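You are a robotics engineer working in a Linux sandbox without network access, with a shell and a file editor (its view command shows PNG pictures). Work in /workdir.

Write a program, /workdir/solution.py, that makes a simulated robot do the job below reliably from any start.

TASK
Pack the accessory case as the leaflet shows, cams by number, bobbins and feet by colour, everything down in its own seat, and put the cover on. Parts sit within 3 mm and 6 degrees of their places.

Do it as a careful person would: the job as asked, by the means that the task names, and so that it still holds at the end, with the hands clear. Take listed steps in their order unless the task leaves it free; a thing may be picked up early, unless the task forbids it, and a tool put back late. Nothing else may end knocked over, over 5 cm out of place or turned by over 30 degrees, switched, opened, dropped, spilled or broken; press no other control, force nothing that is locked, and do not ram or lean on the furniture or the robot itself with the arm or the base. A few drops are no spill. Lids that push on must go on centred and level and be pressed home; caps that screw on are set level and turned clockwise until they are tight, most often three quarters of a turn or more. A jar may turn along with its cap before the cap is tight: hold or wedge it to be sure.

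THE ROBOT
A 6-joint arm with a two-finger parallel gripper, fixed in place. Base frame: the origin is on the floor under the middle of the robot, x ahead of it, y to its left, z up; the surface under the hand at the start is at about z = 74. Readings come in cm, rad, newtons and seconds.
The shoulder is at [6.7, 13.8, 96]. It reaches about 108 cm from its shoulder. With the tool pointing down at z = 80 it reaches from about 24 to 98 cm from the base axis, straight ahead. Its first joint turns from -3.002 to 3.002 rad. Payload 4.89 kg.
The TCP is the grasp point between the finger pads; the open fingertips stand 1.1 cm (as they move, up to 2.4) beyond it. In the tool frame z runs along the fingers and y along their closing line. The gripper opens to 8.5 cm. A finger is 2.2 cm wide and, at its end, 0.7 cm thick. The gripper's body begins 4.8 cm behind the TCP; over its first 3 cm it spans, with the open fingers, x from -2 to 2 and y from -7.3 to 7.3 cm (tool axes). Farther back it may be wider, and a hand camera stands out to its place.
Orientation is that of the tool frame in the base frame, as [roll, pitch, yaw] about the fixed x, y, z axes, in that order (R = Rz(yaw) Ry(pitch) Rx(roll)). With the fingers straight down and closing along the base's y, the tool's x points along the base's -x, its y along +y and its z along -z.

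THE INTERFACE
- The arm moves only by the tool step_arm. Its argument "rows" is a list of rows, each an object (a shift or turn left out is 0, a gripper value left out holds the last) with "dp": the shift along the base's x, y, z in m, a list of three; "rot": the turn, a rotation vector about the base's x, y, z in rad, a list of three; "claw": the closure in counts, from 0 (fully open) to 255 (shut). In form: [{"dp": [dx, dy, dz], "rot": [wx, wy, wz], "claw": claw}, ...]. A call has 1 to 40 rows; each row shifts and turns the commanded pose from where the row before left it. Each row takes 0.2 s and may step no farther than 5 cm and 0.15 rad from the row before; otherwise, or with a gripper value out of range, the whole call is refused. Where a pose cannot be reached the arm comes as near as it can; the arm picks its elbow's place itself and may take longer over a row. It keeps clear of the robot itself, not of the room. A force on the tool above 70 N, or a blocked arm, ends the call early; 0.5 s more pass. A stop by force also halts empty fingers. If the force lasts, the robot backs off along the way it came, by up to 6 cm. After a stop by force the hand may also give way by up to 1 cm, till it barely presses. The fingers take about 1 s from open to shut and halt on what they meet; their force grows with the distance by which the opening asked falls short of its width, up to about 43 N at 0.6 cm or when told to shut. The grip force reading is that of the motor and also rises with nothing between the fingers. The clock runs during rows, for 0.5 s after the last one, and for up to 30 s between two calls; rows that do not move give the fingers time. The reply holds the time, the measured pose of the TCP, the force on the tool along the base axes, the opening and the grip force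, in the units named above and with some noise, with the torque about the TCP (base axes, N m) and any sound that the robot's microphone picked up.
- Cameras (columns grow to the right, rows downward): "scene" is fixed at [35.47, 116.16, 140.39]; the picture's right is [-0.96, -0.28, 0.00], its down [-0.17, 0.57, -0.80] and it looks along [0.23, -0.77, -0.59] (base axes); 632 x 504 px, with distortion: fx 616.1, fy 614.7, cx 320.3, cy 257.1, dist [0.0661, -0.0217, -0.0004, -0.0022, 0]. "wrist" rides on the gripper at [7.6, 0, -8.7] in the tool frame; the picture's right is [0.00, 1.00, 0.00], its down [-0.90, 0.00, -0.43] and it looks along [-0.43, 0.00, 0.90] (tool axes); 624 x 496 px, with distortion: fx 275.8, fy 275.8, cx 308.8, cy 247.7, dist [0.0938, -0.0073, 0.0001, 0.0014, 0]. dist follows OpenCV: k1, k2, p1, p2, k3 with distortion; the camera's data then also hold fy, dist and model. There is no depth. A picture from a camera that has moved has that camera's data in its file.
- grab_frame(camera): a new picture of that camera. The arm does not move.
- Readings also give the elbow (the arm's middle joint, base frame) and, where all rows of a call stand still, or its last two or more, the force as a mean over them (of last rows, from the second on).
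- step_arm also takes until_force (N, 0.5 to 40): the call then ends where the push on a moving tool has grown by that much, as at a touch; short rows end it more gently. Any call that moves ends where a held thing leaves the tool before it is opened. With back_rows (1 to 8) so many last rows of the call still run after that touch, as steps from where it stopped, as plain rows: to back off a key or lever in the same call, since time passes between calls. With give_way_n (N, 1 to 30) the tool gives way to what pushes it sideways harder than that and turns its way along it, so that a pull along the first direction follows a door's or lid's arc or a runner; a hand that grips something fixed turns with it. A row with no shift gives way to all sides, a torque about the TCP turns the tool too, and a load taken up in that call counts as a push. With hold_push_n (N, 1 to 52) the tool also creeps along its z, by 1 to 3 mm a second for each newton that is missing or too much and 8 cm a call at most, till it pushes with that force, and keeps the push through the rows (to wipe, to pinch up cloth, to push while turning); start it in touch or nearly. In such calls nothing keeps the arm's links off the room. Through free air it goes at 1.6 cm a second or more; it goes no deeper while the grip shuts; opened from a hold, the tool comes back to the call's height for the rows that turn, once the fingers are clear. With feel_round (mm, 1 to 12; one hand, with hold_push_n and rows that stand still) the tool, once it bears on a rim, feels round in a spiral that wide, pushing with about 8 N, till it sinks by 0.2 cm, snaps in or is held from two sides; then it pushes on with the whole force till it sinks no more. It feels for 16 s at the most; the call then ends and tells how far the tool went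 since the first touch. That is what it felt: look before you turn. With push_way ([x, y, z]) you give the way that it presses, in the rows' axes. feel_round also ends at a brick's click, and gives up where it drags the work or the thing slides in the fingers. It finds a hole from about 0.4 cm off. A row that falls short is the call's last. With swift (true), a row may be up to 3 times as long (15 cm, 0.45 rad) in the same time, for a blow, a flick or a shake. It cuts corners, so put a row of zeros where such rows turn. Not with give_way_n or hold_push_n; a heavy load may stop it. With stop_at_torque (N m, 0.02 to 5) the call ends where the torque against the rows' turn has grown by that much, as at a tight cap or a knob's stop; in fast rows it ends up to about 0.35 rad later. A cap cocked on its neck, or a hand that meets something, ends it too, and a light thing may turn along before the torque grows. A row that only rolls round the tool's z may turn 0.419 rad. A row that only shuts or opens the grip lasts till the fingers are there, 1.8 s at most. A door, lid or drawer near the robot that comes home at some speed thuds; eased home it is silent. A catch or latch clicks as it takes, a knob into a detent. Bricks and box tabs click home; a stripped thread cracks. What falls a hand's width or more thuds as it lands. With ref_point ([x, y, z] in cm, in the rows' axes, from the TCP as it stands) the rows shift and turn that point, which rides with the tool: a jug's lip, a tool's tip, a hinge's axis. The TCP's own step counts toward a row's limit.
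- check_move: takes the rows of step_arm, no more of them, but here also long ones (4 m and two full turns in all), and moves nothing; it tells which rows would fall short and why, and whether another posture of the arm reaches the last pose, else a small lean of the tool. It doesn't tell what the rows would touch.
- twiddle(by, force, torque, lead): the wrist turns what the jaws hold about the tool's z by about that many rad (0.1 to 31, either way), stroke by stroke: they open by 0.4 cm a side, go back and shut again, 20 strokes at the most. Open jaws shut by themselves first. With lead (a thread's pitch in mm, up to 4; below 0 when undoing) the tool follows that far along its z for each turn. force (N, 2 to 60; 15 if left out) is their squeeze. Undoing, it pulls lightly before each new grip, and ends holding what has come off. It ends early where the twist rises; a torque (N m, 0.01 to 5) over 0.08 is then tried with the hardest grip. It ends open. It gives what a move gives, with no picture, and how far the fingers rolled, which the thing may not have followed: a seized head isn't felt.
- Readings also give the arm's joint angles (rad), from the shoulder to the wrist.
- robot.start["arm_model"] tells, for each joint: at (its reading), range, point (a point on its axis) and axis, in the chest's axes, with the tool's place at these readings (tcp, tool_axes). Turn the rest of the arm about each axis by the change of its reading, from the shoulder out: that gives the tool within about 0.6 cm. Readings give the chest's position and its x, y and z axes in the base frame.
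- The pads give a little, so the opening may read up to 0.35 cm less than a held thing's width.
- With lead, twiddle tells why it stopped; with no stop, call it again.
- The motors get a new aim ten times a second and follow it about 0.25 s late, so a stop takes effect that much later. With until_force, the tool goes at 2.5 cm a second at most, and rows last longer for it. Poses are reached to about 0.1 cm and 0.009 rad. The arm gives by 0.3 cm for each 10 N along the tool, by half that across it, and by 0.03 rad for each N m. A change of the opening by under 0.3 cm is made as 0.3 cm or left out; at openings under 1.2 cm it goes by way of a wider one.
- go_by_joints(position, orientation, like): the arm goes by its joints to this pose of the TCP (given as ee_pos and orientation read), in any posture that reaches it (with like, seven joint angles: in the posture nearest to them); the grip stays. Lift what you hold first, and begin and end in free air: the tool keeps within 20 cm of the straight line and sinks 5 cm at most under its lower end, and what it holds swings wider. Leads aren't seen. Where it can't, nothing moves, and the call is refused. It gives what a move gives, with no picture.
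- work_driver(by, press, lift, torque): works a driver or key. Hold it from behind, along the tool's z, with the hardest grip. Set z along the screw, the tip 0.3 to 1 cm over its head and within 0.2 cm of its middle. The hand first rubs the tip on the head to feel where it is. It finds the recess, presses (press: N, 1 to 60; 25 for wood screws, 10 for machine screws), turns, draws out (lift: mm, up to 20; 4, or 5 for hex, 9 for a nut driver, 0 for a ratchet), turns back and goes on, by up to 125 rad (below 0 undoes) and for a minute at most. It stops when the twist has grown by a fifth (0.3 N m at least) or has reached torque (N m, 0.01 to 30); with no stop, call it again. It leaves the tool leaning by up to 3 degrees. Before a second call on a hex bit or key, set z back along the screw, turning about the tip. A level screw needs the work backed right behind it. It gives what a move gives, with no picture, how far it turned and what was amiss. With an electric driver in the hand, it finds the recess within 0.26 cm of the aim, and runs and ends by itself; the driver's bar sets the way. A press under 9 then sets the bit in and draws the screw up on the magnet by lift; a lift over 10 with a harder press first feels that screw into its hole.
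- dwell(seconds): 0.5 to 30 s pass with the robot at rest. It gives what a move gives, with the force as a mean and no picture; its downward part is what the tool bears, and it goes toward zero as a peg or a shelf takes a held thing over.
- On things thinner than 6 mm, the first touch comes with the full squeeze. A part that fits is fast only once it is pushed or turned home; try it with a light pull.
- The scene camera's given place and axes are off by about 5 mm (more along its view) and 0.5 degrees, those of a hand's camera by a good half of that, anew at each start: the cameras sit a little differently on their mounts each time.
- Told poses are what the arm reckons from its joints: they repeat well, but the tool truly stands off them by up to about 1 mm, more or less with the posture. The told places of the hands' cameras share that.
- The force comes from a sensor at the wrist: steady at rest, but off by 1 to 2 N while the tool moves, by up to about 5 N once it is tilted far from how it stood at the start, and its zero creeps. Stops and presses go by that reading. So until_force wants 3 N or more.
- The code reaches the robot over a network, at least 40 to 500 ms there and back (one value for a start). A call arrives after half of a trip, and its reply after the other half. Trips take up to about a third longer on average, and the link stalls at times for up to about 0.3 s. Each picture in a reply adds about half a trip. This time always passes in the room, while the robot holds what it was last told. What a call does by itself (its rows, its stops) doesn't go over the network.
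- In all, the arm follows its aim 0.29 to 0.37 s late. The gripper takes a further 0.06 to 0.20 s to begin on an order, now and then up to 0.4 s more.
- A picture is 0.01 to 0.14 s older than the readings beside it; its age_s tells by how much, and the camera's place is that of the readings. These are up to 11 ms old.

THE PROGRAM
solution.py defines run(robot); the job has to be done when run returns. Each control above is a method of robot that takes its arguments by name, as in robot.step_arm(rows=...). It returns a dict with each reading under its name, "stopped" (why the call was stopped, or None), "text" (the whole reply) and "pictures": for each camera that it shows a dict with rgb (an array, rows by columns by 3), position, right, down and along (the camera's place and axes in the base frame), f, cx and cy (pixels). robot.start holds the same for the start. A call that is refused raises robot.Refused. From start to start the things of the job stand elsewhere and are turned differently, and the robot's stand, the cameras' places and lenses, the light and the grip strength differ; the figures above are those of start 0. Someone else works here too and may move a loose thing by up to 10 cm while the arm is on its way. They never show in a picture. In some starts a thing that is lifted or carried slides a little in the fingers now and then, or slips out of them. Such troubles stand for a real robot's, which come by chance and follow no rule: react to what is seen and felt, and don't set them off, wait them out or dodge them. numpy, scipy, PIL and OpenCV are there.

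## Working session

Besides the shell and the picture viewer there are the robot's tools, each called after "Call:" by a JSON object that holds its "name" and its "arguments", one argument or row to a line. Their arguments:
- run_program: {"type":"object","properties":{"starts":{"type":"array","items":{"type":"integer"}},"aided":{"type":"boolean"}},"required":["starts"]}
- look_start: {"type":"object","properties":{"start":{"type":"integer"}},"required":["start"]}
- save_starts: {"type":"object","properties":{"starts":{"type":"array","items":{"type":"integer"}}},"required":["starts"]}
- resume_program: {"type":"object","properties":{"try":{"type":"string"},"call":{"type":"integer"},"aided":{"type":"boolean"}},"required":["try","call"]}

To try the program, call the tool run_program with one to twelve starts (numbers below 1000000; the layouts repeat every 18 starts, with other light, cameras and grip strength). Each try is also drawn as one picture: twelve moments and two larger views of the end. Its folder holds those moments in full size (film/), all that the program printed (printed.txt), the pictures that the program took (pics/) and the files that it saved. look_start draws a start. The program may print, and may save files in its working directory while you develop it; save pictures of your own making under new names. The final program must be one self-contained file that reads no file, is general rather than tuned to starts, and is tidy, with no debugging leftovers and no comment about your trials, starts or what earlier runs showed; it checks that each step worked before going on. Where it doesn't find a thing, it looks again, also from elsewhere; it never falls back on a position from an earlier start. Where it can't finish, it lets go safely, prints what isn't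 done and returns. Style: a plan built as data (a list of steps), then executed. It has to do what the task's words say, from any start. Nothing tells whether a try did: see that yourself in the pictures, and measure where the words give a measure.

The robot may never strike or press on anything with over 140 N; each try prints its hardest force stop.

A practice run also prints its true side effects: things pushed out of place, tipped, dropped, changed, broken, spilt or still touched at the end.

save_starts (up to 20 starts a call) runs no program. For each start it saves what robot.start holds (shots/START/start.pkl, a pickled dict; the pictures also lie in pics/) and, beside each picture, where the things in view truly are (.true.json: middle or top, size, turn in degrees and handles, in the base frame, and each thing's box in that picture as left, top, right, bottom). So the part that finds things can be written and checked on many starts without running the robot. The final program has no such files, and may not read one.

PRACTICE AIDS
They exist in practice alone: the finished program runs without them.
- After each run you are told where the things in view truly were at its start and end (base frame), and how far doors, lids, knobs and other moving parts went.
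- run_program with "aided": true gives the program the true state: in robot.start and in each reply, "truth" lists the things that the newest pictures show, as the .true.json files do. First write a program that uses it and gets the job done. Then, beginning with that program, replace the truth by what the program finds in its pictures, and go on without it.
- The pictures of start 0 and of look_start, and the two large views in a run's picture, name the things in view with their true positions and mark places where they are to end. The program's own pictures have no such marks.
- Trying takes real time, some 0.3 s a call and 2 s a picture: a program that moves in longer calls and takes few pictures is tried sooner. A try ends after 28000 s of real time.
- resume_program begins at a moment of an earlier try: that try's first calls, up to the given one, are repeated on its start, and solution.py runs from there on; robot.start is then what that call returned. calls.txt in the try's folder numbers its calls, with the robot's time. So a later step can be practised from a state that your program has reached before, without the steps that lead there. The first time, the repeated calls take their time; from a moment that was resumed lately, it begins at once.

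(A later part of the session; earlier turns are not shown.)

```bash
cd /workdir; ./mk tail_z.py; cp solution.py final_candidate_2.py; cp -r src src_bak_2350; awk 'length>120' solution.py | wc -l; cat src/p1_geom.py src/p2_models.py
```

```text
0
"""Pack the sewing accessory case as its leaflet shows and put the cover on.

Lengths are in cm and angles in rad; a pose is a 4x4 matrix. Every thing is a small solid model
that is fitted to the edges in the hand camera's pictures. PLAN lists the steps, Packer does them.
"""
import contextlib
import itertools
from collections import Counter, defaultdict
from dataclasses import dataclass
from functools import cached_property, lru_cache

import cv2
import numpy as np
from scipy import ndimage
from scipy.spatial import ConvexHull
from scipy.spatial.transform import Rotation

# ------------------------------------------------------------------------------------- geometry

X, Y, Z = np.eye(3)
FIXED = 1e-6


def pose(p=(0, 0, 0), R=None):
    T = np.eye(4)
    T[:3, 3] = p
    if R is not None:
        T[:3, :3] = R
    return T


def turn(rotvec):
    return cv2.Rodrigues(np.asarray(rotvec, float))[0]


def rotvec(R):
    return Rotation.from_matrix(R[:3, :3]).as_rotvec()


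def twist(x):
    return pose(x[:3], turn(x[3:6]))


def inv(T):
    return pose(-T[:3, :3].T @ T[:3, 3], T[:3, :3].T)


def carry(T, points):
    return np.asarray(points, float) @ T[:3, :3].T + T[:3, 3]


def shifted(T, by):
    return pose(by) @ T


def half_turn(axis, point):
    return pose(point, turn(axis * np.pi)) @ pose(-point)


def wrap(angle):
    return (angle + np.pi) % (2 * np.pi) - np.pi


def norm(v):
    return np.linalg.norm(v, axis=-1)


def unit(v):
    return v / (norm(v)[..., None] + 1e-12)


def angle_between(a, b):
    return float(np.arccos(np.clip(unit(a) @ unit(b), -1, 1)))


def swing(a, b):
    """The rotation vector of the least turn that brings direction a to direction b."""
    return unit(np.cross(a, b)) * angle_between(a, b)


def between(a, b, share):
    spin = rotvec(b[:3, :3] @ a[:3, :3].T)
    return pose(a[:3, 3] + share * (b[:3, 3] - a[:3, 3]), turn(share * spin) @ a[:3, :3])


def line(a, b, stride):
    """The poses on the straight way from a to b, in steps that one row can make."""
    n = int(np.ceil(max(norm(b[:3, 3] - a[:3, 3]) / stride, norm(rotvec(inv(a) @ b)) / 0.145) - 1e-6))
    return [between(a, b, k / n) for k in range(1, n)] + [b]


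def heading(T):
    return float(np.arctan2(T[1, 0], T[0, 0]))


def circle(x, y, z, r, n, start=0.0, end=2 * np.pi):
    a = start + (end - start) * (np.arange(n) + 0.5) / n
    return np.c_[x + r * np.cos(a), y + r * np.sin(a), np.full(n, z)]


def corners(xs, ys, zs):
    return np.array(list(itertools.product(xs, ys, zs)), float)


class Convex:
    """A convex solid, given by points that span it."""

    def __init__(self, points, paint=None):
        hull = ConvexHull(points)
        self.paint, self.area, self.volume = paint, hull.area, hull.volume
        self.points = hull.points[hull.vertices]
        self.triangles = hull.points[hull.simplices]
        planes = np.unique(hull.equations.round(6), axis=0)
        self.normals, self.offsets = planes[:, :3], planes[:, 3]
        self.middle = self.points.mean(0)
        self.radius = norm(self.points - self.middle).max()

    def distance(self, points):
        """A lower bound of the signed distance."""
        return (points @ self.normals.T + self.offsets).max(-1)

    def hides(self, points, eye, grow):
        ray = eye - points
        along = np.clip(((self.middle - points) * ray).sum(1) / (ray * ray).sum(1), 0, 1)
        hidden = norm(points + along[:, None] * ray - self.middle) < self.radius + abs(grow)
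        depth = points[hidden] @ self.normals.T + self.offsets - grow
        rate = ray[hidden] @ self.normals.T
        t = -depth / np.where(abs(rate) < 1e-9, 1e-9, rate)
        enter = np.where(rate <= -1e-9, t, 0).max(1, initial=0)
        leave = np.where(rate > -1e-9, t, 1).min(1, initial=1)
        hidden[hidden] = enter < leave
        return hidden

    @cached_property
    def skin(self):
        """Points all over the surface."""
        points, step = [], np.clip(self.radius / 8, 0.25, 0.8)
        for tri in self.triangles:
            a, b, c = np.roll(tri, -int(norm(tri - np.roll(tri, 1, 0)).argmin()), 0)
            for s in np.linspace(0, 1, int(norm(c - a) / step) + 2):
                end = a + s * (c - a)
                points.append(np.linspace(b, end, int(norm(end - b) / step) + 2))
        points = np.vstack(points)
        keep = np.unique((points / step).round(), axis=0, return_index=True)[1]
        return np.vstack([self.points, points[keep]])


class Shape:
    """A thing's solids, and the edges of it that can show in a picture."""

    def __init__(self, paint=None, step=0.15):
        self.paint, self.step = paint, step
        self.solids, self.cones = [], []
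        self.points, self.tangents = np.zeros((0, 3)), np.zeros((0, 3))

    def add_edges(self, points, tangents):
        self.points = np.vstack([self.points, points])
        self.tangents = np.vstack([self.tangents, tangents])

    def samples(self, a, b):
        a, b = np.asarray(a, float), np.asarray(b, float)
        n = max(1, int(norm(b - a) / self.step + 0.137))
        return a + np.outer((np.arange(n) + 0.5) / n, b - a), np.tile(unit(b - a), (n, 1))

    def line(self, a, b):
        self.add_edges(*self.samples(a, b))

    def outline(self, xy, z):
        for a, b in zip(xy, xy[1:] + xy[:1]):
            self.line((*a, z), (*b, z))

    def ring(self, x, y, z, r, start=0.0, end=2 * np.pi):
        points = circle(x, y, z, r, max(3, int(r * (end - start) / self.step + 0.137)), start, end)
        self.add_edges(points, unit(np.cross(Z, points - (x, y, z))))

    def rounded(self, a, b, r, z):
        """The outline of a rectangle with half sides a and b and round corners."""
        for k, (sx, sy) in enumerate([(1, 1), (-1, 1), (-1, -1), (1, -1)]):
            self.ring(sx * (a - r), sy * (b - r), z, r, k * np.pi / 2, (k + 1) * np.pi / 2)
        for s in (1, -1):
            self.line((r - a, s * b, z), (a - r, s * b, z))
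            self.line((s * a, r - b, z), (s * a, b - r, z))

    def solid(self, points, paint=None):
        self.solids.append(Convex(points, paint or self.paint))

    def block(self, xs, ys, zs, paint=None):
        self.solid(corners(xs, ys, zs), paint)

    def box(self, xs, ys, zs, paint=None):
        self.block(xs, ys, zs, paint)
        for a, b in itertools.combinations(corners(xs, ys, zs), 2):
            if np.count_nonzero(a != b) == 1:
                self.line(a, b)

    def slab(self, a, b, r, zs, paint=None):
        self.solid(np.vstack([circle(*at, r, 12) for at in corners((r - a, a - r), (r - b, b - r), zs)]), paint)

    def cone(self, z0, r0, z1, r1, x=0.0, y=0.0, paint=None, sides=True):
        self.solid(np.vstack([circle(x, y, z0, r0, 16), circle(x, y, z1, r1, 16)]), paint)
        if sides:
            self.cones.append((x, y, z0, r0, z1, r1))

    def edges(self, eye):
        """The points and tangents of the edges that the shape itself does not hide from the eye."""
        found = [(self.points, self.tangents)]
        for x, y, z0, r0, z1, r1 in self.cones:
            dx, dy, dz = eye - (x, y, z0)
            cosine = (r0 - (r0 - r1) / (z1 - z0) * dz) / (np.hypot(dx, dy) + 1e-9)
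            if abs(cosine) < 1:
                for a in np.arctan2(dy, dx) + np.arccos(cosine) * np.array([1, -1]):
                    out = np.array([np.cos(a), np.sin(a), 0])
                    found.append(self.samples((x, y, z0) + r0 * out, (x, y, z1) + r1 * out))
        points, tangents = (np.vstack(a) for a in zip(*found))
        seen = ~self.hides(points, eye, -0.012)
        return points[seen], tangents[seen]

    def hides(self, points, eye, grow):
        hidden = np.zeros(len(points), bool)
        for solid in self.solids:
            hidden |= solid.hides(points, eye, grow)
        return hidden

    def distance(self, points):
        return np.min([solid.distance(points) for solid in self.solids], 0)

    @cached_property
    def vertices(self):
        return np.vstack([solid.points for solid in self.solids])

    @cached_property
    def middle(self):
        return (self.vertices.min(0) + self.vertices.max(0)) / 2

    @cached_property
    def centre_of_mass(self):
        return np.average([solid.middle for solid in self.solids], 0, [solid.volume for solid in self.solids])

    @cached_property
    def hull(self):
        return Convex(self.vertices)

    @cached_property
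    def radius(self):
        return float(norm(self.vertices - self.middle).max())

    @cached_property
    def paints(self):
        """Each paint's rough share of the surface."""
        areas = Counter()
        for solid in self.solids:
            areas[solid.paint] += solid.area
        return {paint: area / sum(areas.values()) for paint, area in areas.items()}

    @cached_property
    def skin(self):
        return np.vstack([solid.skin for solid in self.solids])


# --------------------------------------------------------------------------------------- the hand

OPEN_GAP = 8.53
PAD_HALF = 1.1
DOWN = np.diag([-1.0, 1.0, -1.0])
CAMERA = pose((7.63, 0, -8.75), np.array([[0, 1, 0], [-0.9026, 0, -0.4305], [-0.4305, 0, 0.9026]]).T)


def tip_reach(gap):
    """How far the fingertips stand beyond the TCP at this opening."""
    return float(np.sqrt(5.7 ** 2 - ((gap - 1.27) / 2) ** 2)) - 3.32


@lru_cache(maxsize=None)
def _hand(gap, whole):
    hand, inner, tip = Shape(), gap / 2, tip_reach(gap)

    def link(half, outline):
        for side in (1, -1):
            hand.solid([(x, side * y, z) for x in (-half, half) for y, z in outline])

    link(PAD_HALF, [(inner, tip), (inner + 0.75, tip), (inner + 1.45, tip - 3.75), (inner, tip - 3.75)])
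    link(1.95, [(inner + 0.1, tip - 3.75), (inner + 1.5, tip - 3.75), (inner + 1.5, tip - 4.9), (2.0, -8.0),
                (0.6, -7.3), (inner + 0.1, tip - 4.6)])
    link(1.35, [(inner + 0.4, tip - 3.5), (inner + 1.5, tip - 3.5), (inner + 3.2, tip - 4.7),
                (6.3 + 0.12 * gap, -6.2 - 0.25 * gap), (3.5, -9.0)])
    hand.block((-2.0, 2.0), (-4.0, 4.0), (-8.5, -6.0))
    hand.cone(-15.0, 4.0, -7.5, 4.0)
    if whole:
        hand.cone(-24.0, 4.6, -15.0, 4.6)
        hand.solid(np.vstack([carry(CAMERA, corners((-2.3, 2.3), (-2.3, 2.3), (-3.8, 0.0))),
                              corners((3.0,), (-1.5, 1.5), (-14.0, -11.0))]))
    return hand


def hand_shape(gap, whole=True):
    """The gripper in the tool frame; whole, with the wrist and the camera."""
    return _hand(round(float(np.clip(gap, 0, OPEN_GAP)) * 20) / 20, whole)


# ------------------------------------------------------------------------------------- the things

PAINTS = {
    "mat": (84, 115, 88), "wood": (180, 141, 98), "plate": (185, 172, 145), "case": (70, 96, 110),
    "white": (212, 210, 198), "red": (172, 48, 42), "blue": (50, 76, 130), "green": (42, 108, 58),
    "yellow": (205, 165, 38), "black": (30, 29, 28), "pink": (205, 100, 135), "teal": (25, 132, 126),
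    "orange": (208, 112, 28), "grey": (112, 112, 111), "brass": (126, 99, 48), "brown": (85, 52, 26),
    "oil": (190, 172, 98), "purple": (88, 52, 118), "tan": (130, 108, 72),
}
GLEAMING = ("brass", "brown", "tan")


@dataclass
class Grip:
    """The pads press about the point; an axis of None closes any way across the thing's own z.

    depth: how far the fingertips should pass the point. squeeze: what is asked below the width.
    rough: the grip is not on known faces, and serves only to take the thing out of an awkward place.
    """
    point: tuple
    axis: np.ndarray
    width: float
    depth: float
    squeeze: float = 1.0
    rough: bool = False


@dataclass(eq=False)
class Kind:
    """A thing to be packed.

    seat: its pose in the tray's frame. entry: how far above the seat it may first touch.
    downs: the directions in its own frame that can point down at rest, the better ones first.
    flip: an axis about which half a turn leaves it the same. spins: any turn about its own z does.
    stand: the height of the stand on which it may wait. numeral: where its number is printed.
    window: whether a foot's sole has a window.
    """
    name: str
    shape: Shape
    seat: np.ndarray
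    entry: float
    grips: list
    downs: list
    flip: np.ndarray = None
    spins: bool = False
    stand: float = 0.0
    numeral: tuple = None
    window: bool = None

    @property
    def round(self):
        return self.grips[0].axis is None

    def twins(self, T):
        """The poses that cannot be told from T."""
        return [T] if self.flip is None else [T, T @ half_turn(self.flip, self.shape.middle)]

    def difference(self, T, other):
        """How far apart two poses are, and by what angle; a round thing's spin does not count."""
        angle = min(angle_between(twin[:3, 2], other[:3, 2]) if self.round else norm(rotvec(inv(twin) @ other))
                    for twin in self.twins(T))
        return norm(carry(T, self.shape.middle) - carry(other, self.shape.middle)), angle

    def sits(self, T):
        """Whether a pose in the tray's frame is the seat's: all the way down and the right way round."""
        for twin in self.twins(T):
            above = (carry(twin, self.shape.vertices) - carry(self.seat, self.shape.vertices))[:, 2]
            aside = norm((carry(twin, self.shape.middle) - carry(self.seat, self.shape.middle))[:2])
            if aside < 0.28 and -0.6 < above.min() <= above.max() < 0.27 and (self.spins or abs(heading(twin)) < 0.08):
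                return True
        return False

    def tilt(self, T):
        return min(angle_between(twin[:3, 2], Z) for twin in self.twins(T))

    def rights_itself(self, T):
        """Whether it comes to stand upright when it is let go in this attitude: its weight is well over its base."""
        centre = self.shape.centre_of_mass
        return any(up[2] > 0.2 and self.shape.hull.distance(centre - up * centre[2] / up[2] * (1.7, 1.7, 0.9)) < 0
                   for up in (twin[2, :3] for twin in self.twins(T)))

    def off_rest(self, T):
        """The angle between this attitude and the nearest one in which it can rest."""
        return min(abs(angle_between(twin[2, :3], Z) - angle_between(np.array(down), -Z)) if self.round
                   else angle_between(-twin[2, :3], np.array(down)) for twin in self.twins(T) for down in self.downs)

    def grounded(self, R):
        """Its pose in this attitude on the plane z = 0, with its middle over the origin."""
        return pose(-R @ self.shape.middle * (1, 1, 0) - Z * (self.shape.vertices @ R[2]).min(), R)

    def rests(self, downs):
        return [self.grounded(turn(swing(np.array(down, float), -Z))) for down in downs]


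def cam(paint, lobes):
    shape = Shape(paint, 0.13)
    shape.cone(0, 1.5, 0.8, 1.5, sides=False)
    tooth = [(1.71, -0.13), (1.71, 0.13), (1.545, 0.335), (1.545, 0.665)]
    rim = [(r, (k + share) * 2 * np.pi / lobes) for k in range(lobes) for r, share in tooth]
    shape.solid([(1.65 * np.cos(a), 1.65 * np.sin(a), z) for r, a in rim if r > 1.6 for z in (0.1, 0.7)])
    for face, z in ((0, 0.095), (0.8, 0.705)):
        shape.ring(0, 0, face, 0.435)
        shape.outline([(r * np.cos(a), r * np.sin(a)) for r, a in rim], z)
    return shape


def spool(radius, core, height, hole, paint, flanges):
    shape = Shape(paint)
    shape.cone(0.15, core, height - 0.15, core)
    for z in (0, height - 0.15):
        shape.cone(z, radius, z + 0.15, radius, paint=flanges, sides=False)
        shape.ring(0, 0, z + 0.075, radius + 0.01)
    for z in (0, height):
        shape.ring(0, 0, z, hole)
    return shape


def foot(paint, openings, roller):
    shape = Shape(paint)
    shape.block((-0.8, 0.8), (-1.54, 0.44), (0, 0.25))
    shape.block((-0.455, 0.455), (0.44, 1.54), (0, 0.25))
    shape.box((-0.45, 0.45), (0.6, 1.4), (0.25, 2.4))
    half = [(0.8, -1.54), (0.8, 0.44), (0.455, 0.44), (0.455, 1.54)]
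    for z in (0, 0.25):
        shape.outline(half + [(-x, y) for x, y in half[::-1]], z)
        for x, y0, y1 in openings:
            shape.outline([(-x, y0), (x, y0), (x, y1), (-x, y1)], z)
    for y in (0.87, 1.13):
        shape.line((-0.45, y, 2.4), (0.45, y, 2.4))
        for x in (-0.45, 0.45):
            shape.line((x, y, 1.55), (x, y, 2.4))
    if roller:
        shape.solid([(x, y - 0.75, z + 0.3) for x in (-0.5, 0.5) for y, z, _ in circle(0, 0, 0, 0.3, 8)], "black")
    return shape


def brush():
    shape = Shape("red")
    shape.box((-3.0, 1.25), (-0.5, 0.5), (0.03, 1.37))
    shape.box((1.25, 1.79), (-0.8, 0.8), (0, 1.4), "grey")
    shape.box((1.79, 3.0), (-0.78, 0.78), (0.02, 1.38), "black")
    return shape


def turned(*pieces):
    """A round thing made of pieces (z0, r0, z1, r1, paint)."""
    shape = Shape()
    for z0, r0, z1, r1, paint in pieces:
        shape.cone(z0, r0, z1, r1, paint=paint)
    for z, r in sorted({end for piece in pieces for end in (piece[0:2], piece[2:4])}):
        shape.ring(0, 0, z, r)
    return shape


def cover():
    shape = Shape("case", 0.4)
    shape.slab(11, 7, 1.08, (0, 6.5))
    for z in (0, 6.5):
        shape.rounded(11, 7, 1.08, z)
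    for grow in (0, 0.2):
        shape.rounded(9.65 + grow, 5.63 + grow, 0.66 + grow, 6.6)
    shape.box((-4.68, 4.68), (-0.73, 0.73), (8.25, 9.4), "black")
    for x in (-3.9, 3.9):
        shape.cone(6.6, 0.4, 8.3, 0.4, x, 0, "black", sides=False)
    return shape


CAMS = [("white", 9), ("red", 6), ("blue", 12), ("green", 8), ("yellow", 18)]
BOBBINS = ["black", "pink", "teal", "orange"]
FEET = [("grey", [(0.45, -1.0, -0.55), (0.12, -1.54, -1.0)], False), ("brass", [(0.55, -1.2, -0.3)], True),
        ("white", [(0.15, -1.54, -0.5)], False)]
UPRIGHT, LYING, FLIPPED = (0, 0, -1), (0, 1, 0), (0, 1e-6, 1)
FOOT_DOWNS = [UPRIGHT, (0, 2.15, 0.14), (2.15, 0, 0.35), (-2.15, 0, 0.35), (0, -2.15, 2.14)]

KINDS = {kind.name: kind for kind in [
    *[Kind(f"cam {k + 1}", cam(paint, lobes), pose((4.1 * k - 8.2, 4.2, 0)), 1.2,
           [Grip((0, 0, z), None, 3.3, 0.25) for z in (0.5, 0.3)], [UPRIGHT, LYING, FLIPPED],
           stand=0.6, numeral=(0, -0.95, 0.8))
      for k, (paint, lobes) in enumerate(CAMS)],
    *[Kind(f"{paint} bobbin", spool(1.05, 0.9, 1.1, 0.3, paint, paint), pose((3.1 * k - 8.6, -0.1, 0)), 1.3,
           [Grip((0, 0, 0.7), None, 2.1, 0.45)], [UPRIGHT, LYING], X, True, 0.5) for k, paint in enumerate(BOBBINS)],
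    *[Kind(f"{paint} foot", foot(paint, openings, roller), pose((3.3 * k - 8.6, -4.25, 0)), 0.45,
           [Grip((0, 1.0, 1.8), X, 0.9, 0.8), Grip((0, 1.0, 1.8), Y, 0.8, 0.3)], FOOT_DOWNS,
           window=paint != "white")
      for k, (paint, openings, roller) in enumerate(FEET)],
    Kind("brush", brush(), pose((6.6, -4.4, 0)), 0.45,
         [Grip((-0.15, 0, 1.0), Y, 1.0, 0.35), Grip((0, 0, 0.7), X, 6.0, 0.45)],
         [UPRIGHT, (-0.07, 1, 0), (-0.07, -1, 0)], X),
    Kind("reel", spool(1.5, 1.425, 4.2, 0.43, "brown", "white"), pose((4.4, -0.1, 0)), 3.4,
         [Grip((0, 0, 3.0), None, 3.0, 0.8)], [UPRIGHT, LYING], X, True),
    Kind("needle tube", turned((0, 0.7, 3.6, 0.7, "tan"), (3.6, 0.74, 4.66, 0.74, "purple"),
                               (4.66, 0.74, 5.0, 0.49, "purple")), pose((1.3, -4.2, 0)), 1.2,
         [Grip((0, 0, 3.7), None, 1.48, 0.8, 0.5), Grip((0, 0, 1.8), None, 1.4, 0.5, 0.5)],
         [UPRIGHT, LYING], spins=True),
    Kind("oiler", turned((0, 1.2, 3.0, 1.2, "oil"), (3.0, 1.2, 3.6, 0.5, "oil"), (3.6, 0.54, 4.2, 0.54, "red"),
                         (4.2, 0.25, 5.2, 0.12, "red")), pose((8.5, -0.1, 0)), 1.2,
         [Grip((0, 0, z), None, 2.4, 0.7, 0.45) for z in (2.3, 1.3)], [UPRIGHT, LYING], spins=True),
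    Kind("cover", cover(), pose((0, 0, -0.8)), 0.8, [Grip((0, 0, 8.8), Y, 1.6, 1.1)], [UPRIGHT], Z),
]}
PARTS = [name for name in KINDS if name != "cover"]
SEARCH_ORDER = ["reel", "oiler", "needle tube", "brush", *PARTS[:9], "brass foot", "white foot", "grey foot"]


def tray():
    """The case's base. Its frame lies on the plate's top; x runs to the right and y to the back."""
    shape = Shape("plate", 0.3)
    shape.slab(11, 7, 1.0, (-1.6, -0.8), "case")
    shape.slab(10.63, 6.63, 0.73, (-0.8, 0))
    shape.rounded(10.63, 6.63, 0.73, 0)
    for z in (-1.6, -0.8):
        shape.rounded(11, 7, 1.0, z)

    def post(name, radius, height, tip, top):
        x, y = KINDS[name].seat[:2, 3]
        shape.cone(0, radius, height, radius, x, y)
        shape.cone(height, radius, top, tip, x, y, sides=False)
        shape.ring(x, y, 0, radius)
        shape.ring(x, y, top, tip)

    def cup(name, outer, inner):
        x, y = KINDS[name].seat[:2, 3]
        shape.cone(0, outer, 1.2, outer, x, y)
        for z, r in ((0, outer), (1.2, outer), (1.2, inner)):
            shape.ring(x, y, z, r)

    for k in range(len(CAMS)):
        post(f"cam {k + 1}", 0.4, 0.9, 0.26, 1.2)
    for paint in BOBBINS:
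        post(f"{paint} bobbin", 0.25, 1.1, 0.15, 1.3)
        x, y = KINDS[f"{paint} bobbin"].seat[:2, 3]
        shape.cone(0, 1.3, 0.01, 1.3, x, y, paint, sides=False)
        shape.ring(x, y, 0, 1.3)
    post("reel", 0.33, 3.1, 0.2, 3.4)
    cup("oiler", 1.57, 1.39)
    cup("needle tube", 1.07, 0.89)
    for paint, _, _ in FEET:
        x = KINDS[f"{paint} foot"].seat[0, 3]
        shape.box((x - 1.14, x + 1.14), (-6.13, -2.36), (0, 0.45))
        shape.block((x - 0.85, x + 0.85), (-5.85, -2.65), (0, 0.451), paint)
        half = [(0.9, -5.9), (0.9, -3.7), (0.555, -3.7), (0.555, -2.6)]
        shape.outline([(x + a, b) for a, b in half] + [(x - a, b) for a, b in half[::-1]], 0.45)
    for wall, z in ((0, 0.45), (0.2, 0.45), (0.2, 0)):
        half = [(3.5 - wall, 0.62), (7.68 - wall, 0.62), (7.68 - wall, 0.92), (9.7 + wall, 0.92)]
        shape.outline([(a, b + wall - 4.4) for a, b in half] + [(a, -b - wall - 4.4) for a, b in half[::-1]], z)
    shape.block((3.3, 7.48), (-5.22, -3.58), (0, 0.45))
    shape.block((7.48, 9.9), (-5.52, -3.28), (0, 0.45))
    return shape


def board():
    """The green work board. Its frame lies on its top; x runs to the back."""
    shape = Shape("mat", 1.0)
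    shape.box((-15.45, 15.45), (-39.95, 39.95), (-BOARD_HEIGHT, 0))
    shape.outline([(15.15, 39.65), (-15.15, 39.65), (-15.15, -39.65), (15.15, -39.65)], 0)
    return shape


def basket():
    shape = Shape()
    shape.slab(11.1, 12.8, 2.2, (0, 6.2))
    shape.solid(np.vstack([corners((-9, 9), (-10, 10), (6,)), corners((-5, 5), (-6, 6), (11,))]))
    return shape


def leaflet():
    shape = Shape()
    shape.solid([(x, y, z) for x, z in ((0, 0), (15.5, 27), (19, 0)) for y in (-22, 22)])
    return shape


TABLE, BOARD_HEIGHT, TRAY_HEIGHT = 74.0, 1.2, 1.6
TRAY, BOARD, STAND = tray(), board(), turned((-0.5, 0.9, 0, 0.9, "wood"), (0, 0.35, 0.7, 0.35, "wood"))
TRAY_BASE = Shape()
TRAY_BASE.solids = TRAY.solids[:2]
FURNITURE = {"leaflet": (leaflet(), (15.9, 1)), "left basket": (basket(), (-4.3, 53.3)),
             "right basket": (basket(), (-4.3, -53.3)),
             "wooden ring": (turned((BOARD_HEIGHT, 1.15, BOARD_HEIGHT + 1.0, 1.15, "wood")), (8.75, -34.55))}
```

```bash
cd /workdir; cat src/p3_vision.py src/p4_arm.py src/p5_world.py
```

```text
# --------------------------------------------------------------------------------------- pictures

def clarity(slope):
    """How clear an edge is (0 to 1), given the relative change of colour across a pixel."""
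    return slope ** 2 / (slope ** 2 + 0.035 ** 2)


class View:
    """One picture. A picture of the hand camera also holds the tool's pose and the fingers' opening."""

    def __init__(self, picture):
        self.rgb = cv2.GaussianBlur(np.asarray(picture["rgb"], np.float32), (0, 0), 0.6)
        self.focal = np.array([picture["f"], picture.get("fy", picture["f"])], float)
        self.centre = np.array([picture["cx"], picture["cy"]], float)
        self.dist = np.array(picture.get("dist", np.zeros(5)), float)
        axes = np.c_[picture["right"], picture["down"], picture["along"]]
        self.camera = pose(picture["position"], turn(rotvec(axes)))
        self.tool, self.gap = None, OPEN_GAP
        self.tones = self.unusual = None
        self.studied_for = self.free = self.strange = None

    def attach(self, tool, gap, mount):
        self.tool, self.gap, self.camera = tool, gap, tool @ mount

    def lens(self, points):
        """Pixels of points that are given in the camera's frame."""
        depth = np.maximum(points[..., 2], 0.5)
        x, y = np.clip(points[..., 0] / depth, -2, 2), np.clip(points[..., 1] / depth, -2, 2)
        k1, k2, p1, p2, k3 = self.dist
        r2 = x * x + y * y
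        gain = 1 + r2 * (k1 + r2 * (k2 + r2 * k3))
        return np.stack([x * gain + 2 * p1 * x * y + p2 * (r2 + 2 * x * x),
                         y * gain + 2 * p2 * x * y + p1 * (r2 + 2 * y * y)], -1) * self.focal + self.centre

    def pixels(self, points):
        return self.lens(carry(inv(self.camera), points))

    def ray(self, uv):
        matrix = np.array([[self.focal[0], 0, self.centre[0]], [0, self.focal[1], self.centre[1]], [0, 0, 1]])
        x, y = cv2.undistortPoints(np.array([[uv]], float), matrix, self.dist)[0, 0]
        return unit(self.camera[:3, :3] @ (x, y, 1))

    def shade(self, image, points, value):
        """Paint what the convex hull of some points covers in the picture."""
        points = carry(inv(self.camera), points)
        points = points[points[:, 2] > 1]
        if len(points) > 2:
            fill(image, self.lens(points), value)

    def area(self, T, a, b, zs):
        """Which pixels show a flat box with the half sides a and b."""
        mask = np.zeros(self.rgb.shape[:2], np.uint8)
        for x, y, _ in corners(np.arange(-2, 2) * a / 2, np.arange(-4, 4) * b / 4, (0,)):
            self.shade(mask, carry(T, corners((x, x + a / 2), (y, y + b / 4), zs)), 1)
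        return mask > 0

    def inside(self, uv, border=4):
        return ((uv > border) & (uv < np.array(self.rgb.shape[1::-1]) - 1 - border)).all(-1)

    def sample(self, uv, image=None):
        uv = np.asarray(uv, np.float32)
        image = self.rgb if image is None else image
        if not uv.size:
            return np.zeros(uv.shape[:-1] + image.shape[2:], np.float32)
        grid = uv.reshape(len(uv), -1, 2)
        out = cv2.remap(image, grid, None, cv2.INTER_LINEAR, borderMode=cv2.BORDER_REPLICATE)
        return out.reshape(uv.shape[:-1] + image.shape[2:])

    def sees(self, points, others=()):
        """Which points lie in the picture, not hidden by the hand or by the (shape, pose) pairs given."""
        seen = self.inside(self.pixels(points))
        screens = [(shape, T, 0.08) for shape, T in others]
        if self.tool is not None:
            screens.append((hand_shape(self.gap, False), self.tool, 0.06))
        for shape, T, grow in screens:
            back = inv(T)
            seen[seen] = ~shape.hides(carry(back, points[seen]), carry(back, self.camera[:3, 3]), grow)
        return seen

    def edges(self, shape, T, others=()):
        """A shape's visible edge points in its own frame, with their pixels and normals in the picture."""
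        points, tangents = shape.edges(carry(inv(T), self.camera[:3, 3]))
        seen = self.sees(carry(T, points), others)
        points, tangents = points[seen], tangents[seen]
        uv = self.pixels(carry(T, points))
        along = self.pixels(carry(T, points + 0.05 * tangents)) - uv
        long = norm(along) > 0.3 * np.median(norm(along)) if len(along) else np.zeros(0, bool)
        return points[long], uv[long], unit(along[long])[:, ::-1] * (1, -1)

    def nearest_edges(self, uv, normals, reach):
        """How far along each normal the likeliest edge lies (px), and how clear it is (0 to 1)."""
        steps = np.arange(-np.ceil(reach) - 1.5, np.ceil(reach) + 1.6, 0.5)
        line = uv[:, None] + steps[:, None] * normals[:, None]
        side = (normals[:, ::-1] * (1, -1))[:, None]
        profile = sum(self.sample(line + s * side) for s in (-1, 0, 1)) / 3
        slope = norm(profile[:, 2:] - profile[:, :-2]) / (norm(profile).mean(1, keepdims=True) + 30)
        before, here, after = slope[:, :-2], slope[:, 1:-1], slope[:, 2:]
        steps = steps[2:-2]
        clear = np.where((here >= before) & (here > after), clarity(here), 0)
        best = (clear * here ** 0.3 * np.exp(-(steps / reach) ** 2)).argmax(1)
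        before, here, after, clear = (a[np.arange(len(best)), best] for a in (before, here, after, clear))
        peak = np.clip(0.25 * (before - after) / np.minimum(before - 2 * here + after, -1e-9), -0.25, 0.25)
        return steps[best] + peak, clear


@dataclass
class Sighting:
    """A shape in a view; place(x) gives the camera's pose and the shape's for the unknowns x."""
    view: View
    shape: Shape
    place: callable
    others: list = ()


def fit_edges(sightings, spread, reaches, x=None):
    """Find the unknowns, each about zero with the spread given, that lay the shapes on the pictures' edges.

    Returns them, the share of the edge points that found an edge, and the number of those points.
    """
    spread = np.asarray(spread, float)
    x = np.zeros(len(spread)) if x is None else np.array(x, float)
    share, count = 0.0, 0
    for reach in reaches:
        slopes, misses, weights = [], [], []
        for s in sightings:
            camera, T = s.place(x)
            here = inv(camera) @ T
            points, uv, normals = s.view.edges(s.shape, s.view.camera @ here, s.others)
            miss, clear = s.view.nearest_edges(uv, normals, reach)
            slope = np.zeros((len(uv), len(x)))
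            for i, step in enumerate(np.eye(len(x)) * 1e-4):
                camera, T = s.place(x + step)
                there = inv(camera) @ T
                if not np.array_equal(here, there):
                    slope[:, i] = ((s.view.lens(carry(there, points)) - uv) * normals).sum(1) / 1e-4
            slopes.append(slope)
            misses.append(miss)
            weights.append(clear)
        slope, miss, clear = np.vstack(slopes), np.concatenate(misses), np.concatenate(weights)
        step = np.zeros(len(x))
        for _ in range(5):
            weight = 0.5 * clear / (1 + ((miss - slope @ step) / (0.4 * reach)) ** 2) ** 2
            step = np.linalg.solve(slope.T * weight @ slope + np.diag(spread ** -2),
                                   slope.T * weight @ miss - x / spread ** 2)
        x = x + step
        count = len(miss)
        share = float((clear * np.exp(-((miss - slope @ step) / 1.3) ** 2)).sum() / max(count, 1))
    return x, share, count


def agreement_of(fit):
    return fit[1]


def tones(rgb):
    """Two hues and a brightness, which a colour cast or a shadow only shifts."""
    r, g, b = np.moveaxis(np.log(np.asarray(rgb, np.float32) + 12), -1, 0)
    return np.stack([r - g, b - g, 0.2 * (r + g + b)], -1)


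def fill(image, outline, value):
    """Paint the convex hull of some pixels."""
    hull = cv2.convexHull((np.clip(outline, -4000, 4000) * 16).round().astype(np.int32))
    cv2.fillConvexPoly(image, hull, value, cv2.LINE_8, 4)


def find_from_above(views, shape, height, top, ground, middle, cell, headings, others=()):
    """Match a big thing's look from above against the pictures; height is its frame's, top its face's in that frame.

    Returns how well the best place fits (up to 1), and the pose there.
    """
    steps = np.arange(-75, 75, cell)
    grid = np.stack(np.broadcast_arrays(middle[0] + steps, middle[1] + steps[:, None], height + top), -1)
    total, count = np.zeros(grid.shape, np.float32), np.zeros(grid.shape[:2], np.float32)
    for view in views:
        seen = view.sees(grid.reshape(-1, 3), others).reshape(count.shape)
        weight = seen * norm(grid - view.camera[:3, 3]) ** -6 * 1e12
        total += weight[..., None] * tones(view.sample(view.pixels(grid)))
        count += weight
    known = count > 0
    if not known.any():
        return 0.0, None
    plan = np.where(known[..., None], total / (count[..., None] + 1e-9), 0).astype(np.float32)
    plan[~known] = plan[known].mean(0)
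    plan += np.random.default_rng(0).normal(0, 0.03, plan.shape).astype(np.float32)
    best = (0.0, None)
    for yaw in headings:
        T = pose(R=turn(Z * yaw))
        half = np.ceil((abs(carry(T, shape.vertices)).max(0)[:2] + 2) / cell).astype(int)
        look = np.zeros((*(2 * half[::-1] + 1), 3), np.float32) + tones(PAINTS[ground])
        for solid in sorted(shape.solids, key=lambda solid: solid.points[:, 2].max()):
            fill(look, carry(T, solid.points)[:, :2] / cell + half, tones(PAINTS[solid.paint]).tolist())
        fit = cv2.matchTemplate(plan, cv2.GaussianBlur(look, (0, 0), 1), cv2.TM_CCOEFF_NORMED)
        _, score, _, corner = cv2.minMaxLoc(fit)
        if score > best[0]:
            best = (score, shifted(T, grid[corner[1] + half[1], corner[0] + half[0]] - Z * top))
    return best


def fit_big(shape, T, views, others, near=False, level=True):
    """Fit a big thing from a rough or a near pose. Returns its pose, the share of its edges found, and their count."""
    if not views:
        return T, 0.0, 0
    spread = np.array([1, 1, FIXED, FIXED, FIXED, 0.1] if level else [1, 1, 1, 0.15, 0.15, 0.1]) * (0.3 if near else 1)
    reaches = (6, 4, 3, 2, 1.5) if near else (14, 10, 6, 4, 3, 2) if level else (20, 16, 14, 10, 8, 6, 4, 3, 2)
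    sightings = [Sighting(view, shape, lambda x, view=view: (view.camera, T @ twist(x)), others) for view in views]
    fits = []
    for shift in (0 * X,) if near or not level else (0 * X, X, -X, Y, -Y):
        if all(share < 0.65 for _, share, _ in fits):
            fits.append(fit_edges(sightings, spread, reaches, np.r_[1.5 * shift, 0, 0, 0]))
    x, share, count = max(fits, key=agreement_of)
    return T @ twist(x), share, count


# ---------------------------------------------------------------------------------------- the arm

class Trouble(Exception):
    """A step did not go as it should."""


class Arm:
    """The arm's kinematics and its moves. aim is the commanded pose, tool the one that was read."""

    def __init__(self, robot):
        self.robot = robot
        self.reading = robot.start
        model = robot.start["arm_model"]
        self.moving = [k for k, axis in enumerate(model["axis"]) if norm(np.array(axis)) > 0.5]
        self.zero, self.limits, points, axes = (np.array(model[key], float)[self.moving]
                                                for key in ("at", "range", "point", "axis"))
        chest = pose(robot.start["chest position"], np.array(robot.start["chest axes"]).T)
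        self.points, self.axes = carry(chest, points), unit(axes @ chest[:3, :3].T)
        self.tool_at_zero = chest @ pose(model["tcp"], turn(rotvec(np.array(model["tool_axes"]).T)))
        self.offset = np.zeros(3)
        self.aim = self.tool

    @property
    def tool(self):
        attitude = Rotation.from_euler("xyz", self.reading["orientation"])
        return pose(self.reading["ee_pos"] + self.offset, attitude.as_matrix())

    def correct(self, tool):
        """Take over the place of the tool at rest from the hand camera's data, which are finer than the readings."""
        change = (tool - self.tool)[:3, 3]
        self.offset, self.aim = self.offset + change, shifted(self.aim, change)

    @property
    def gap(self):
        return self.reading["finger_gap"]

    @property
    def force(self):
        return np.array(self.reading["contact_force"], float)

    @property
    def joints(self):
        return np.array(self.reading["joint angles"], float)[self.moving]

    def forward(self, joints):
        """The tool's pose, and a point and the axis of each joint."""
        T, points, axes = np.eye(4), [], []
        for point, axis, angle in zip(self.points, self.axes, joints - self.zero):
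            points.append(T[:3, :3] @ point + T[:3, 3])
            axes.append(T[:3, :3] @ axis)
            R = turn(axis * angle)
            T = T @ pose(point - R @ point, R)
        return T @ self.tool_at_zero, np.array(points), np.array(axes)

    def solve(self, goal, near=None):
        """The joint angles for a pose, in the posture near those given; None if they are out of range."""
        joints = np.array(self.zero if near is None else near)
        if near is None:
            bearings = [np.arctan2(*(T[:2, 3] - self.points[0, :2])[::-1]) for T in (goal, self.tool_at_zero)]
            joints[0] += wrap(bearings[0] - bearings[1])
            turned_by = rotvec(self.forward(joints)[0][:3, :3].T @ goal[:3, :3])[2]
            joints[-1] += turned_by * np.sign(self.axes[-1] @ self.tool_at_zero[:3, 2])
        for _ in range(20):
            T, points, axes = self.forward(joints)
            miss = np.r_[(goal[:3, 3] - T[:3, 3]) / 30, cv2.Rodrigues(goal[:3, :3] @ T[:3, :3].T)[0][:, 0]]
            if norm(miss) < 1e-3:
                if near is None:
                    joints[-1] = wrap(joints[-1])
                margin = np.minimum(joints - self.limits[:, 0], self.limits[:, 1] - joints)
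                bent = joints[2] > 0.2 and abs(np.sin(joints[4])) > 0.3
                return joints if bent and margin.min() > 0.04 else None
            J = np.vstack([np.cross(axes, T[:3, 3] - points).T / 30, axes.T])
            step = np.linalg.solve(J.T @ J + 1e-4 * np.eye(len(joints)), J.T @ miss)
            joints = joints + step / max(1, abs(step).max() / 0.4)
        return None

    def call(self, rows, **guards):
        try:
            self.reading = self.robot.step_arm(rows=rows, **guards)
        except self.robot.Refused as refusal:
            self.aim = self.tool
            raise Trouble(f"a move was refused: {refusal}")
        return self.reading["stopped"]

    def follow(self, poses, **guards):
        """Go through the poses, one a row. Returns why the arm stopped early, or None."""
        for first in range(0, len(poses), 40):
            rows = []
            for T in poses[first:first + 40]:
                rows.append({"dp": ((T[:3, 3] - self.aim[:3, 3]) / 100).tolist(),
                             "rot": rotvec(T[:3, :3] @ self.aim[:3, :3].T).tolist()})
                self.aim = T
            stopped = self.call(rows, **guards)
            if stopped:
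                self.aim = self.tool
                return stopped
        return None

    def off_aim(self):
        return max(norm(self.tool[:3, 3] - self.aim[:3, 3]), 14 * norm(rotvec(inv(self.tool) @ self.aim)))

    def go(self, poses):
        """Go through the poses and come to rest at the last one."""
        goal = poses[-1]
        for _ in range(2):
            stopped = self.follow(poses + [goal])
            if not stopped and self.off_aim() > 0.22:
                stopped = self.follow([goal])
            if stopped:
                raise Trouble(stopped)
            missed = self.off_aim()
            if missed <= 0.22:
                return
            self.aim = self.tool
            if missed > 3:
                break
            poses = line(self.aim, goal, 1.5)
        if missed > 0.5:
            raise Trouble("the arm fell short")

    def move(self, goal, stride=1.5):
        self.go(line(self.aim, goal, stride))

    def feel(self, goal, force, fastest=0.5):
        """Go straight toward the goal, slowing as it nears. Returns whether something stopped the tool."""
        start, poses = self.aim, []
        way = left = max(norm(goal[:3, 3] - start[:3, 3]), 4 * norm(rotvec(inv(start) @ goal)), 0.01)
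        while left > 0:
            left = max(0, left - min(max(0.3 * left, 0.12), fastest))
            poses.append(between(goal, start, left / way))
        return self.follow(poses, until_force=force) is not None

    def settle(self, goal, within=0.04, tries=4):
        """Go to the goal, and nudge the tool till the readings put it over that place."""
        self.move(goal, 0.6)
        for _ in range(tries):
            miss = (goal[:3, 3] - self.tool[:3, 3]) * (1, 1, 0)
            if abs(miss).max() < within:
                break
            there = shifted(self.aim, 0.7 * miss)
            self.go([shifted(there, Z * 0.4), there])

    def fingers(self, gap):
        self.call([{"claw": int(round(255 * np.clip(1 - gap / OPEN_GAP, 0, 1)))}])


# --------------------------------------------------------------------------------------- the room

class World:
    """What is known of the bench: things maps a name to a shape and its pose."""

    TRAVEL_HEIGHT = 6.4

    def __init__(self, arm):
        self.arm = arm
        self.things, self.skins, self.changes = {}, {}, 0

    def put(self, name, shape, T):
        self.changes += 1
        self.things[name] = (shape, T)
        skin = carry(T, shape.skin)
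        self.skins[name] = (skin, skin.min(0), skin.max(0))

    def drop(self, name):
        self.changes += 1
        self.things.pop(name, None)
        self.skins.pop(name, None)

    def move_tray(self, T):
        """Give the tray a new pose; what lies on it goes along."""
        change = T @ inv(self.pose("tray"))
        for name in [name for name, (_, P) in self.things.items() if name in KINDS and self.over_tray(P[:3, 3], 0)]:
            self.put(name, KINDS[name].shape, change @ self.pose(name))
        self.put("tray", TRAY, T)

    def pose(self, name):
        return self.things[name][1]

    def others(self, *skip):
        return [thing for name, thing in self.things.items() if name not in skip]

    def standing(self, *skip):
        """The things that can hide a part: not the leaflet, which is behind them all, nor the stands under them."""
        return [(shape, T) for shape, T in self.others("board", "tray", "leaflet", *skip) if shape is not STAND]

    def screens(self, name):
        """What can hide a part: the other things, and the board and the tray's base from a little under their tops."""
        sunk = [(shape, shifted(self.pose(base), -0.3 * Z)) for base, shape in (("board", BOARD), ("tray", TRAY_BASE))]
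        return self.standing(name) + sunk

    def over_tray(self, point, radius):
        return (abs(carry(inv(self.pose("tray")), point)) - TRAY.vertices.max(0))[:2].max() < radius

    def floors(self, point, radius):
        """The heights of the tray, the board and the table, as far as they lie within a radius of a point."""
        board = self.pose("board")
        outside = (abs(carry(inv(board), point)) - BOARD.vertices.max(0))[:2].max()
        shown = [(self.pose("tray")[2, 3], self.over_tray(point, radius)),
                 (board[2, 3], outside < radius and not self.over_tray(point, -radius)),
                 (board[2, 3] - BOARD_HEIGHT, outside > -radius)]
        return [height for height, near in shown if near]

    def clearance(self, body, T, skip=(), far=3.0):
        """How far a shape at this pose is from the table and the things, up to far."""
        tips = carry(T, body.vertices)
        low, high = tips.min(0) - far, tips.max(0) + far
        least = min(far, tips[:, 2].min() - self.pose("board")[2, 3] + BOARD_HEIGHT)
        near = [np.zeros((0, 3))]
        for name, (shape, P) in self.things.items():
            skin, skin_low, skin_high = self.skins[name]
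            if name in skip or (skin_low > high).any() or (skin_high < low).any():
                continue
            close = tips[((tips > skin_low - far) & (tips < skin_high + far)).all(1)]
            if len(close):
                least = min(least, shape.distance(carry(inv(P), close)).min())
            near.append(skin[((skin > low) & (skin < high)).all(1)])
        near = carry(inv(T), np.vstack(near))
        for solid in body.solids:
            close = near[((near > solid.points.min(0) - least) & (near < solid.points.max(0) + least)).all(1)]
            if len(close):
                least = min(least, solid.distance(close).min())
        return float(least)

    def reaches(self, tool, near=None):
        """The joint angles for this pose, if the wrist and the forearm then keep off the furniture."""
        joints = self.arm.solve(tool, near)
        if joints is not None:
            points = self.arm.forward(joints)[1]
            points = np.vstack([np.linspace(points[2], points[3], 4), points[4:]])
            tall = [thing for name, thing in self.things.items() if name in FURNITURE or name == "cover"]
            if all(shape.distance(carry(inv(T), points)).min() > 8 for shape, T in tall):
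                return joints
        return None

    def viewpoints(self, target, distance, azimuth, slope, mount, skip=()):
        """Poses of the open hand from which the camera sees the target, those nearest the wished direction first."""
        options = [(abs(aside) + 1.5 * abs(tip) + lean + back / 25, azimuth + aside, slope + tip, lean, distance + back)
                   for aside in np.arange(-12, 12) * np.pi / 12 for tip in (0, -0.25, 0.25, 0.5)
                   for lean in (0, 0.25, 0.5) for back in (0, 6, 14) if lean - 0.1 < slope + tip < 1.1]
        around = target + 1.3 * np.array([X, -X, Y, -Y, Z]) + Z * 0.4
        screens = self.standing(*skip)
        for shape, T in screens:
            around = around[shape.distance(carry(inv(T), around)) > 0.5]
        for _, az, slope, lean, distance in sorted(options):
            R = turn(Z * az) @ turn(-Y * (max(0.0, slope - 0.42) + lean)) @ DOWN
            eye = target - distance * np.array([np.sin(slope) * np.cos(az), np.sin(slope) * np.sin(az), -np.cos(slope)])
            tool = pose(eye - R @ mount[:3, 3], R)
            if (np.allclose(self.raised(tool, OPEN_GAP), tool) and self.clearance(hand_shape(OPEN_GAP), tool) > 2.5
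                    and self.reaches(tool) is not None
                    and not any(shape.hides(carry(inv(T), around), carry(inv(T), eye), 0).any()
                                for shape, T in screens)):
                yield tool

    def raised(self, tool, gap, load=None, extra=0.0):
        """The pose lifted till the hand and its load, a (shape, pose in the tool frame), pass over all parts."""
        bodies = [(hand_shape(gap), np.eye(4))] + ([load] if load else [])
        lowest = min(carry(tool @ hold, shape.vertices)[:, 2].min() for shape, hold in bodies)
        return shifted(tool, Z * max(0, self.pose("board")[2, 3] + self.TRAVEL_HEIGHT + extra - lowest))

    def hover(self, tool, gap, load=None):
        """The pose lifted till nothing stands between the fingers or near the load."""
        tool = self.raised(tool, gap, load)
        bodies = [(hand_shape(0), np.eye(4))] + ([load] if load else [])
        for _ in range(12):
            if all(self.clearance(shape, tool @ hold, (), 0.8) >= 0.8 for shape, hold in bodies):
                break
            tool = shifted(tool, Z * 0.7)
        return tool

    def route(self, goal, gap, load=None):
        """Poses that lead up, across and down to the goal."""
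        start, first, last = self.arm.aim, self.arm.joints, self.reaches(goal)
        if last is None:
            raise Trouble("the place is out of reach")
        bodies = [(hand_shape(gap), np.eye(4))] + ([load] if load else [])

        def room(T):
            return min(self.clearance(shape, T @ hold) for shape, hold in bodies)

        shift = goal[:3, 3] - start[:3, 3]
        n = int(max(norm(shift) / 3.5, abs(last - first)[3:].sum() / 0.13,
                    norm(rotvec(goal[:3, :3] @ start[:3, :3].T)) / 0.1)) + 1
        shares = np.cumsum(np.minimum(1, 0.5 * np.minimum(np.arange(n + 3), np.arange(n + 3, 0, -1))))
        shares /= shares[-1]
        across = [pose(start[:3, 3] + s * shift, self.arm.forward(first + s * (last - first))[0][:3, :3])
                  for s in shares[1:-1]]
        level, arched = np.ones(len(shares)), np.minimum(1, 4 * np.minimum(shares, 1 - shares))
        preferred = 5 if load is None and norm(shift) > 12 else 0
        extras = sorted((0, 1.5, 3, 5, 7, 10, 14, 19), key=lambda extra: extra != preferred)
        for profile, extra in itertools.product((level, arched), extras):
            way = [self.raised(T, gap, load, lift) for T, lift in zip([start] + across + [goal], extra * profile)]
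            wanted = min(1.5, 0.8 * room(way[0]), 0.8 * room(way[-1]))
            if all(room(T) >= wanted for T in way):
                legs = [(a, b) for a, b in zip([start] + way, way + [goal]) if not np.allclose(a, b)]
                poses = [T for a, b in legs for T in line(a, b, 2.5 if norm((b - a)[:2, 3]) < 0.1 else 4.5)] or [goal]
                joints = first
                for T in poses:
                    joints = None if joints is None else self.reaches(T, joints)
                if joints is not None:
                    return poses
        raise Trouble("there is no free way")
```

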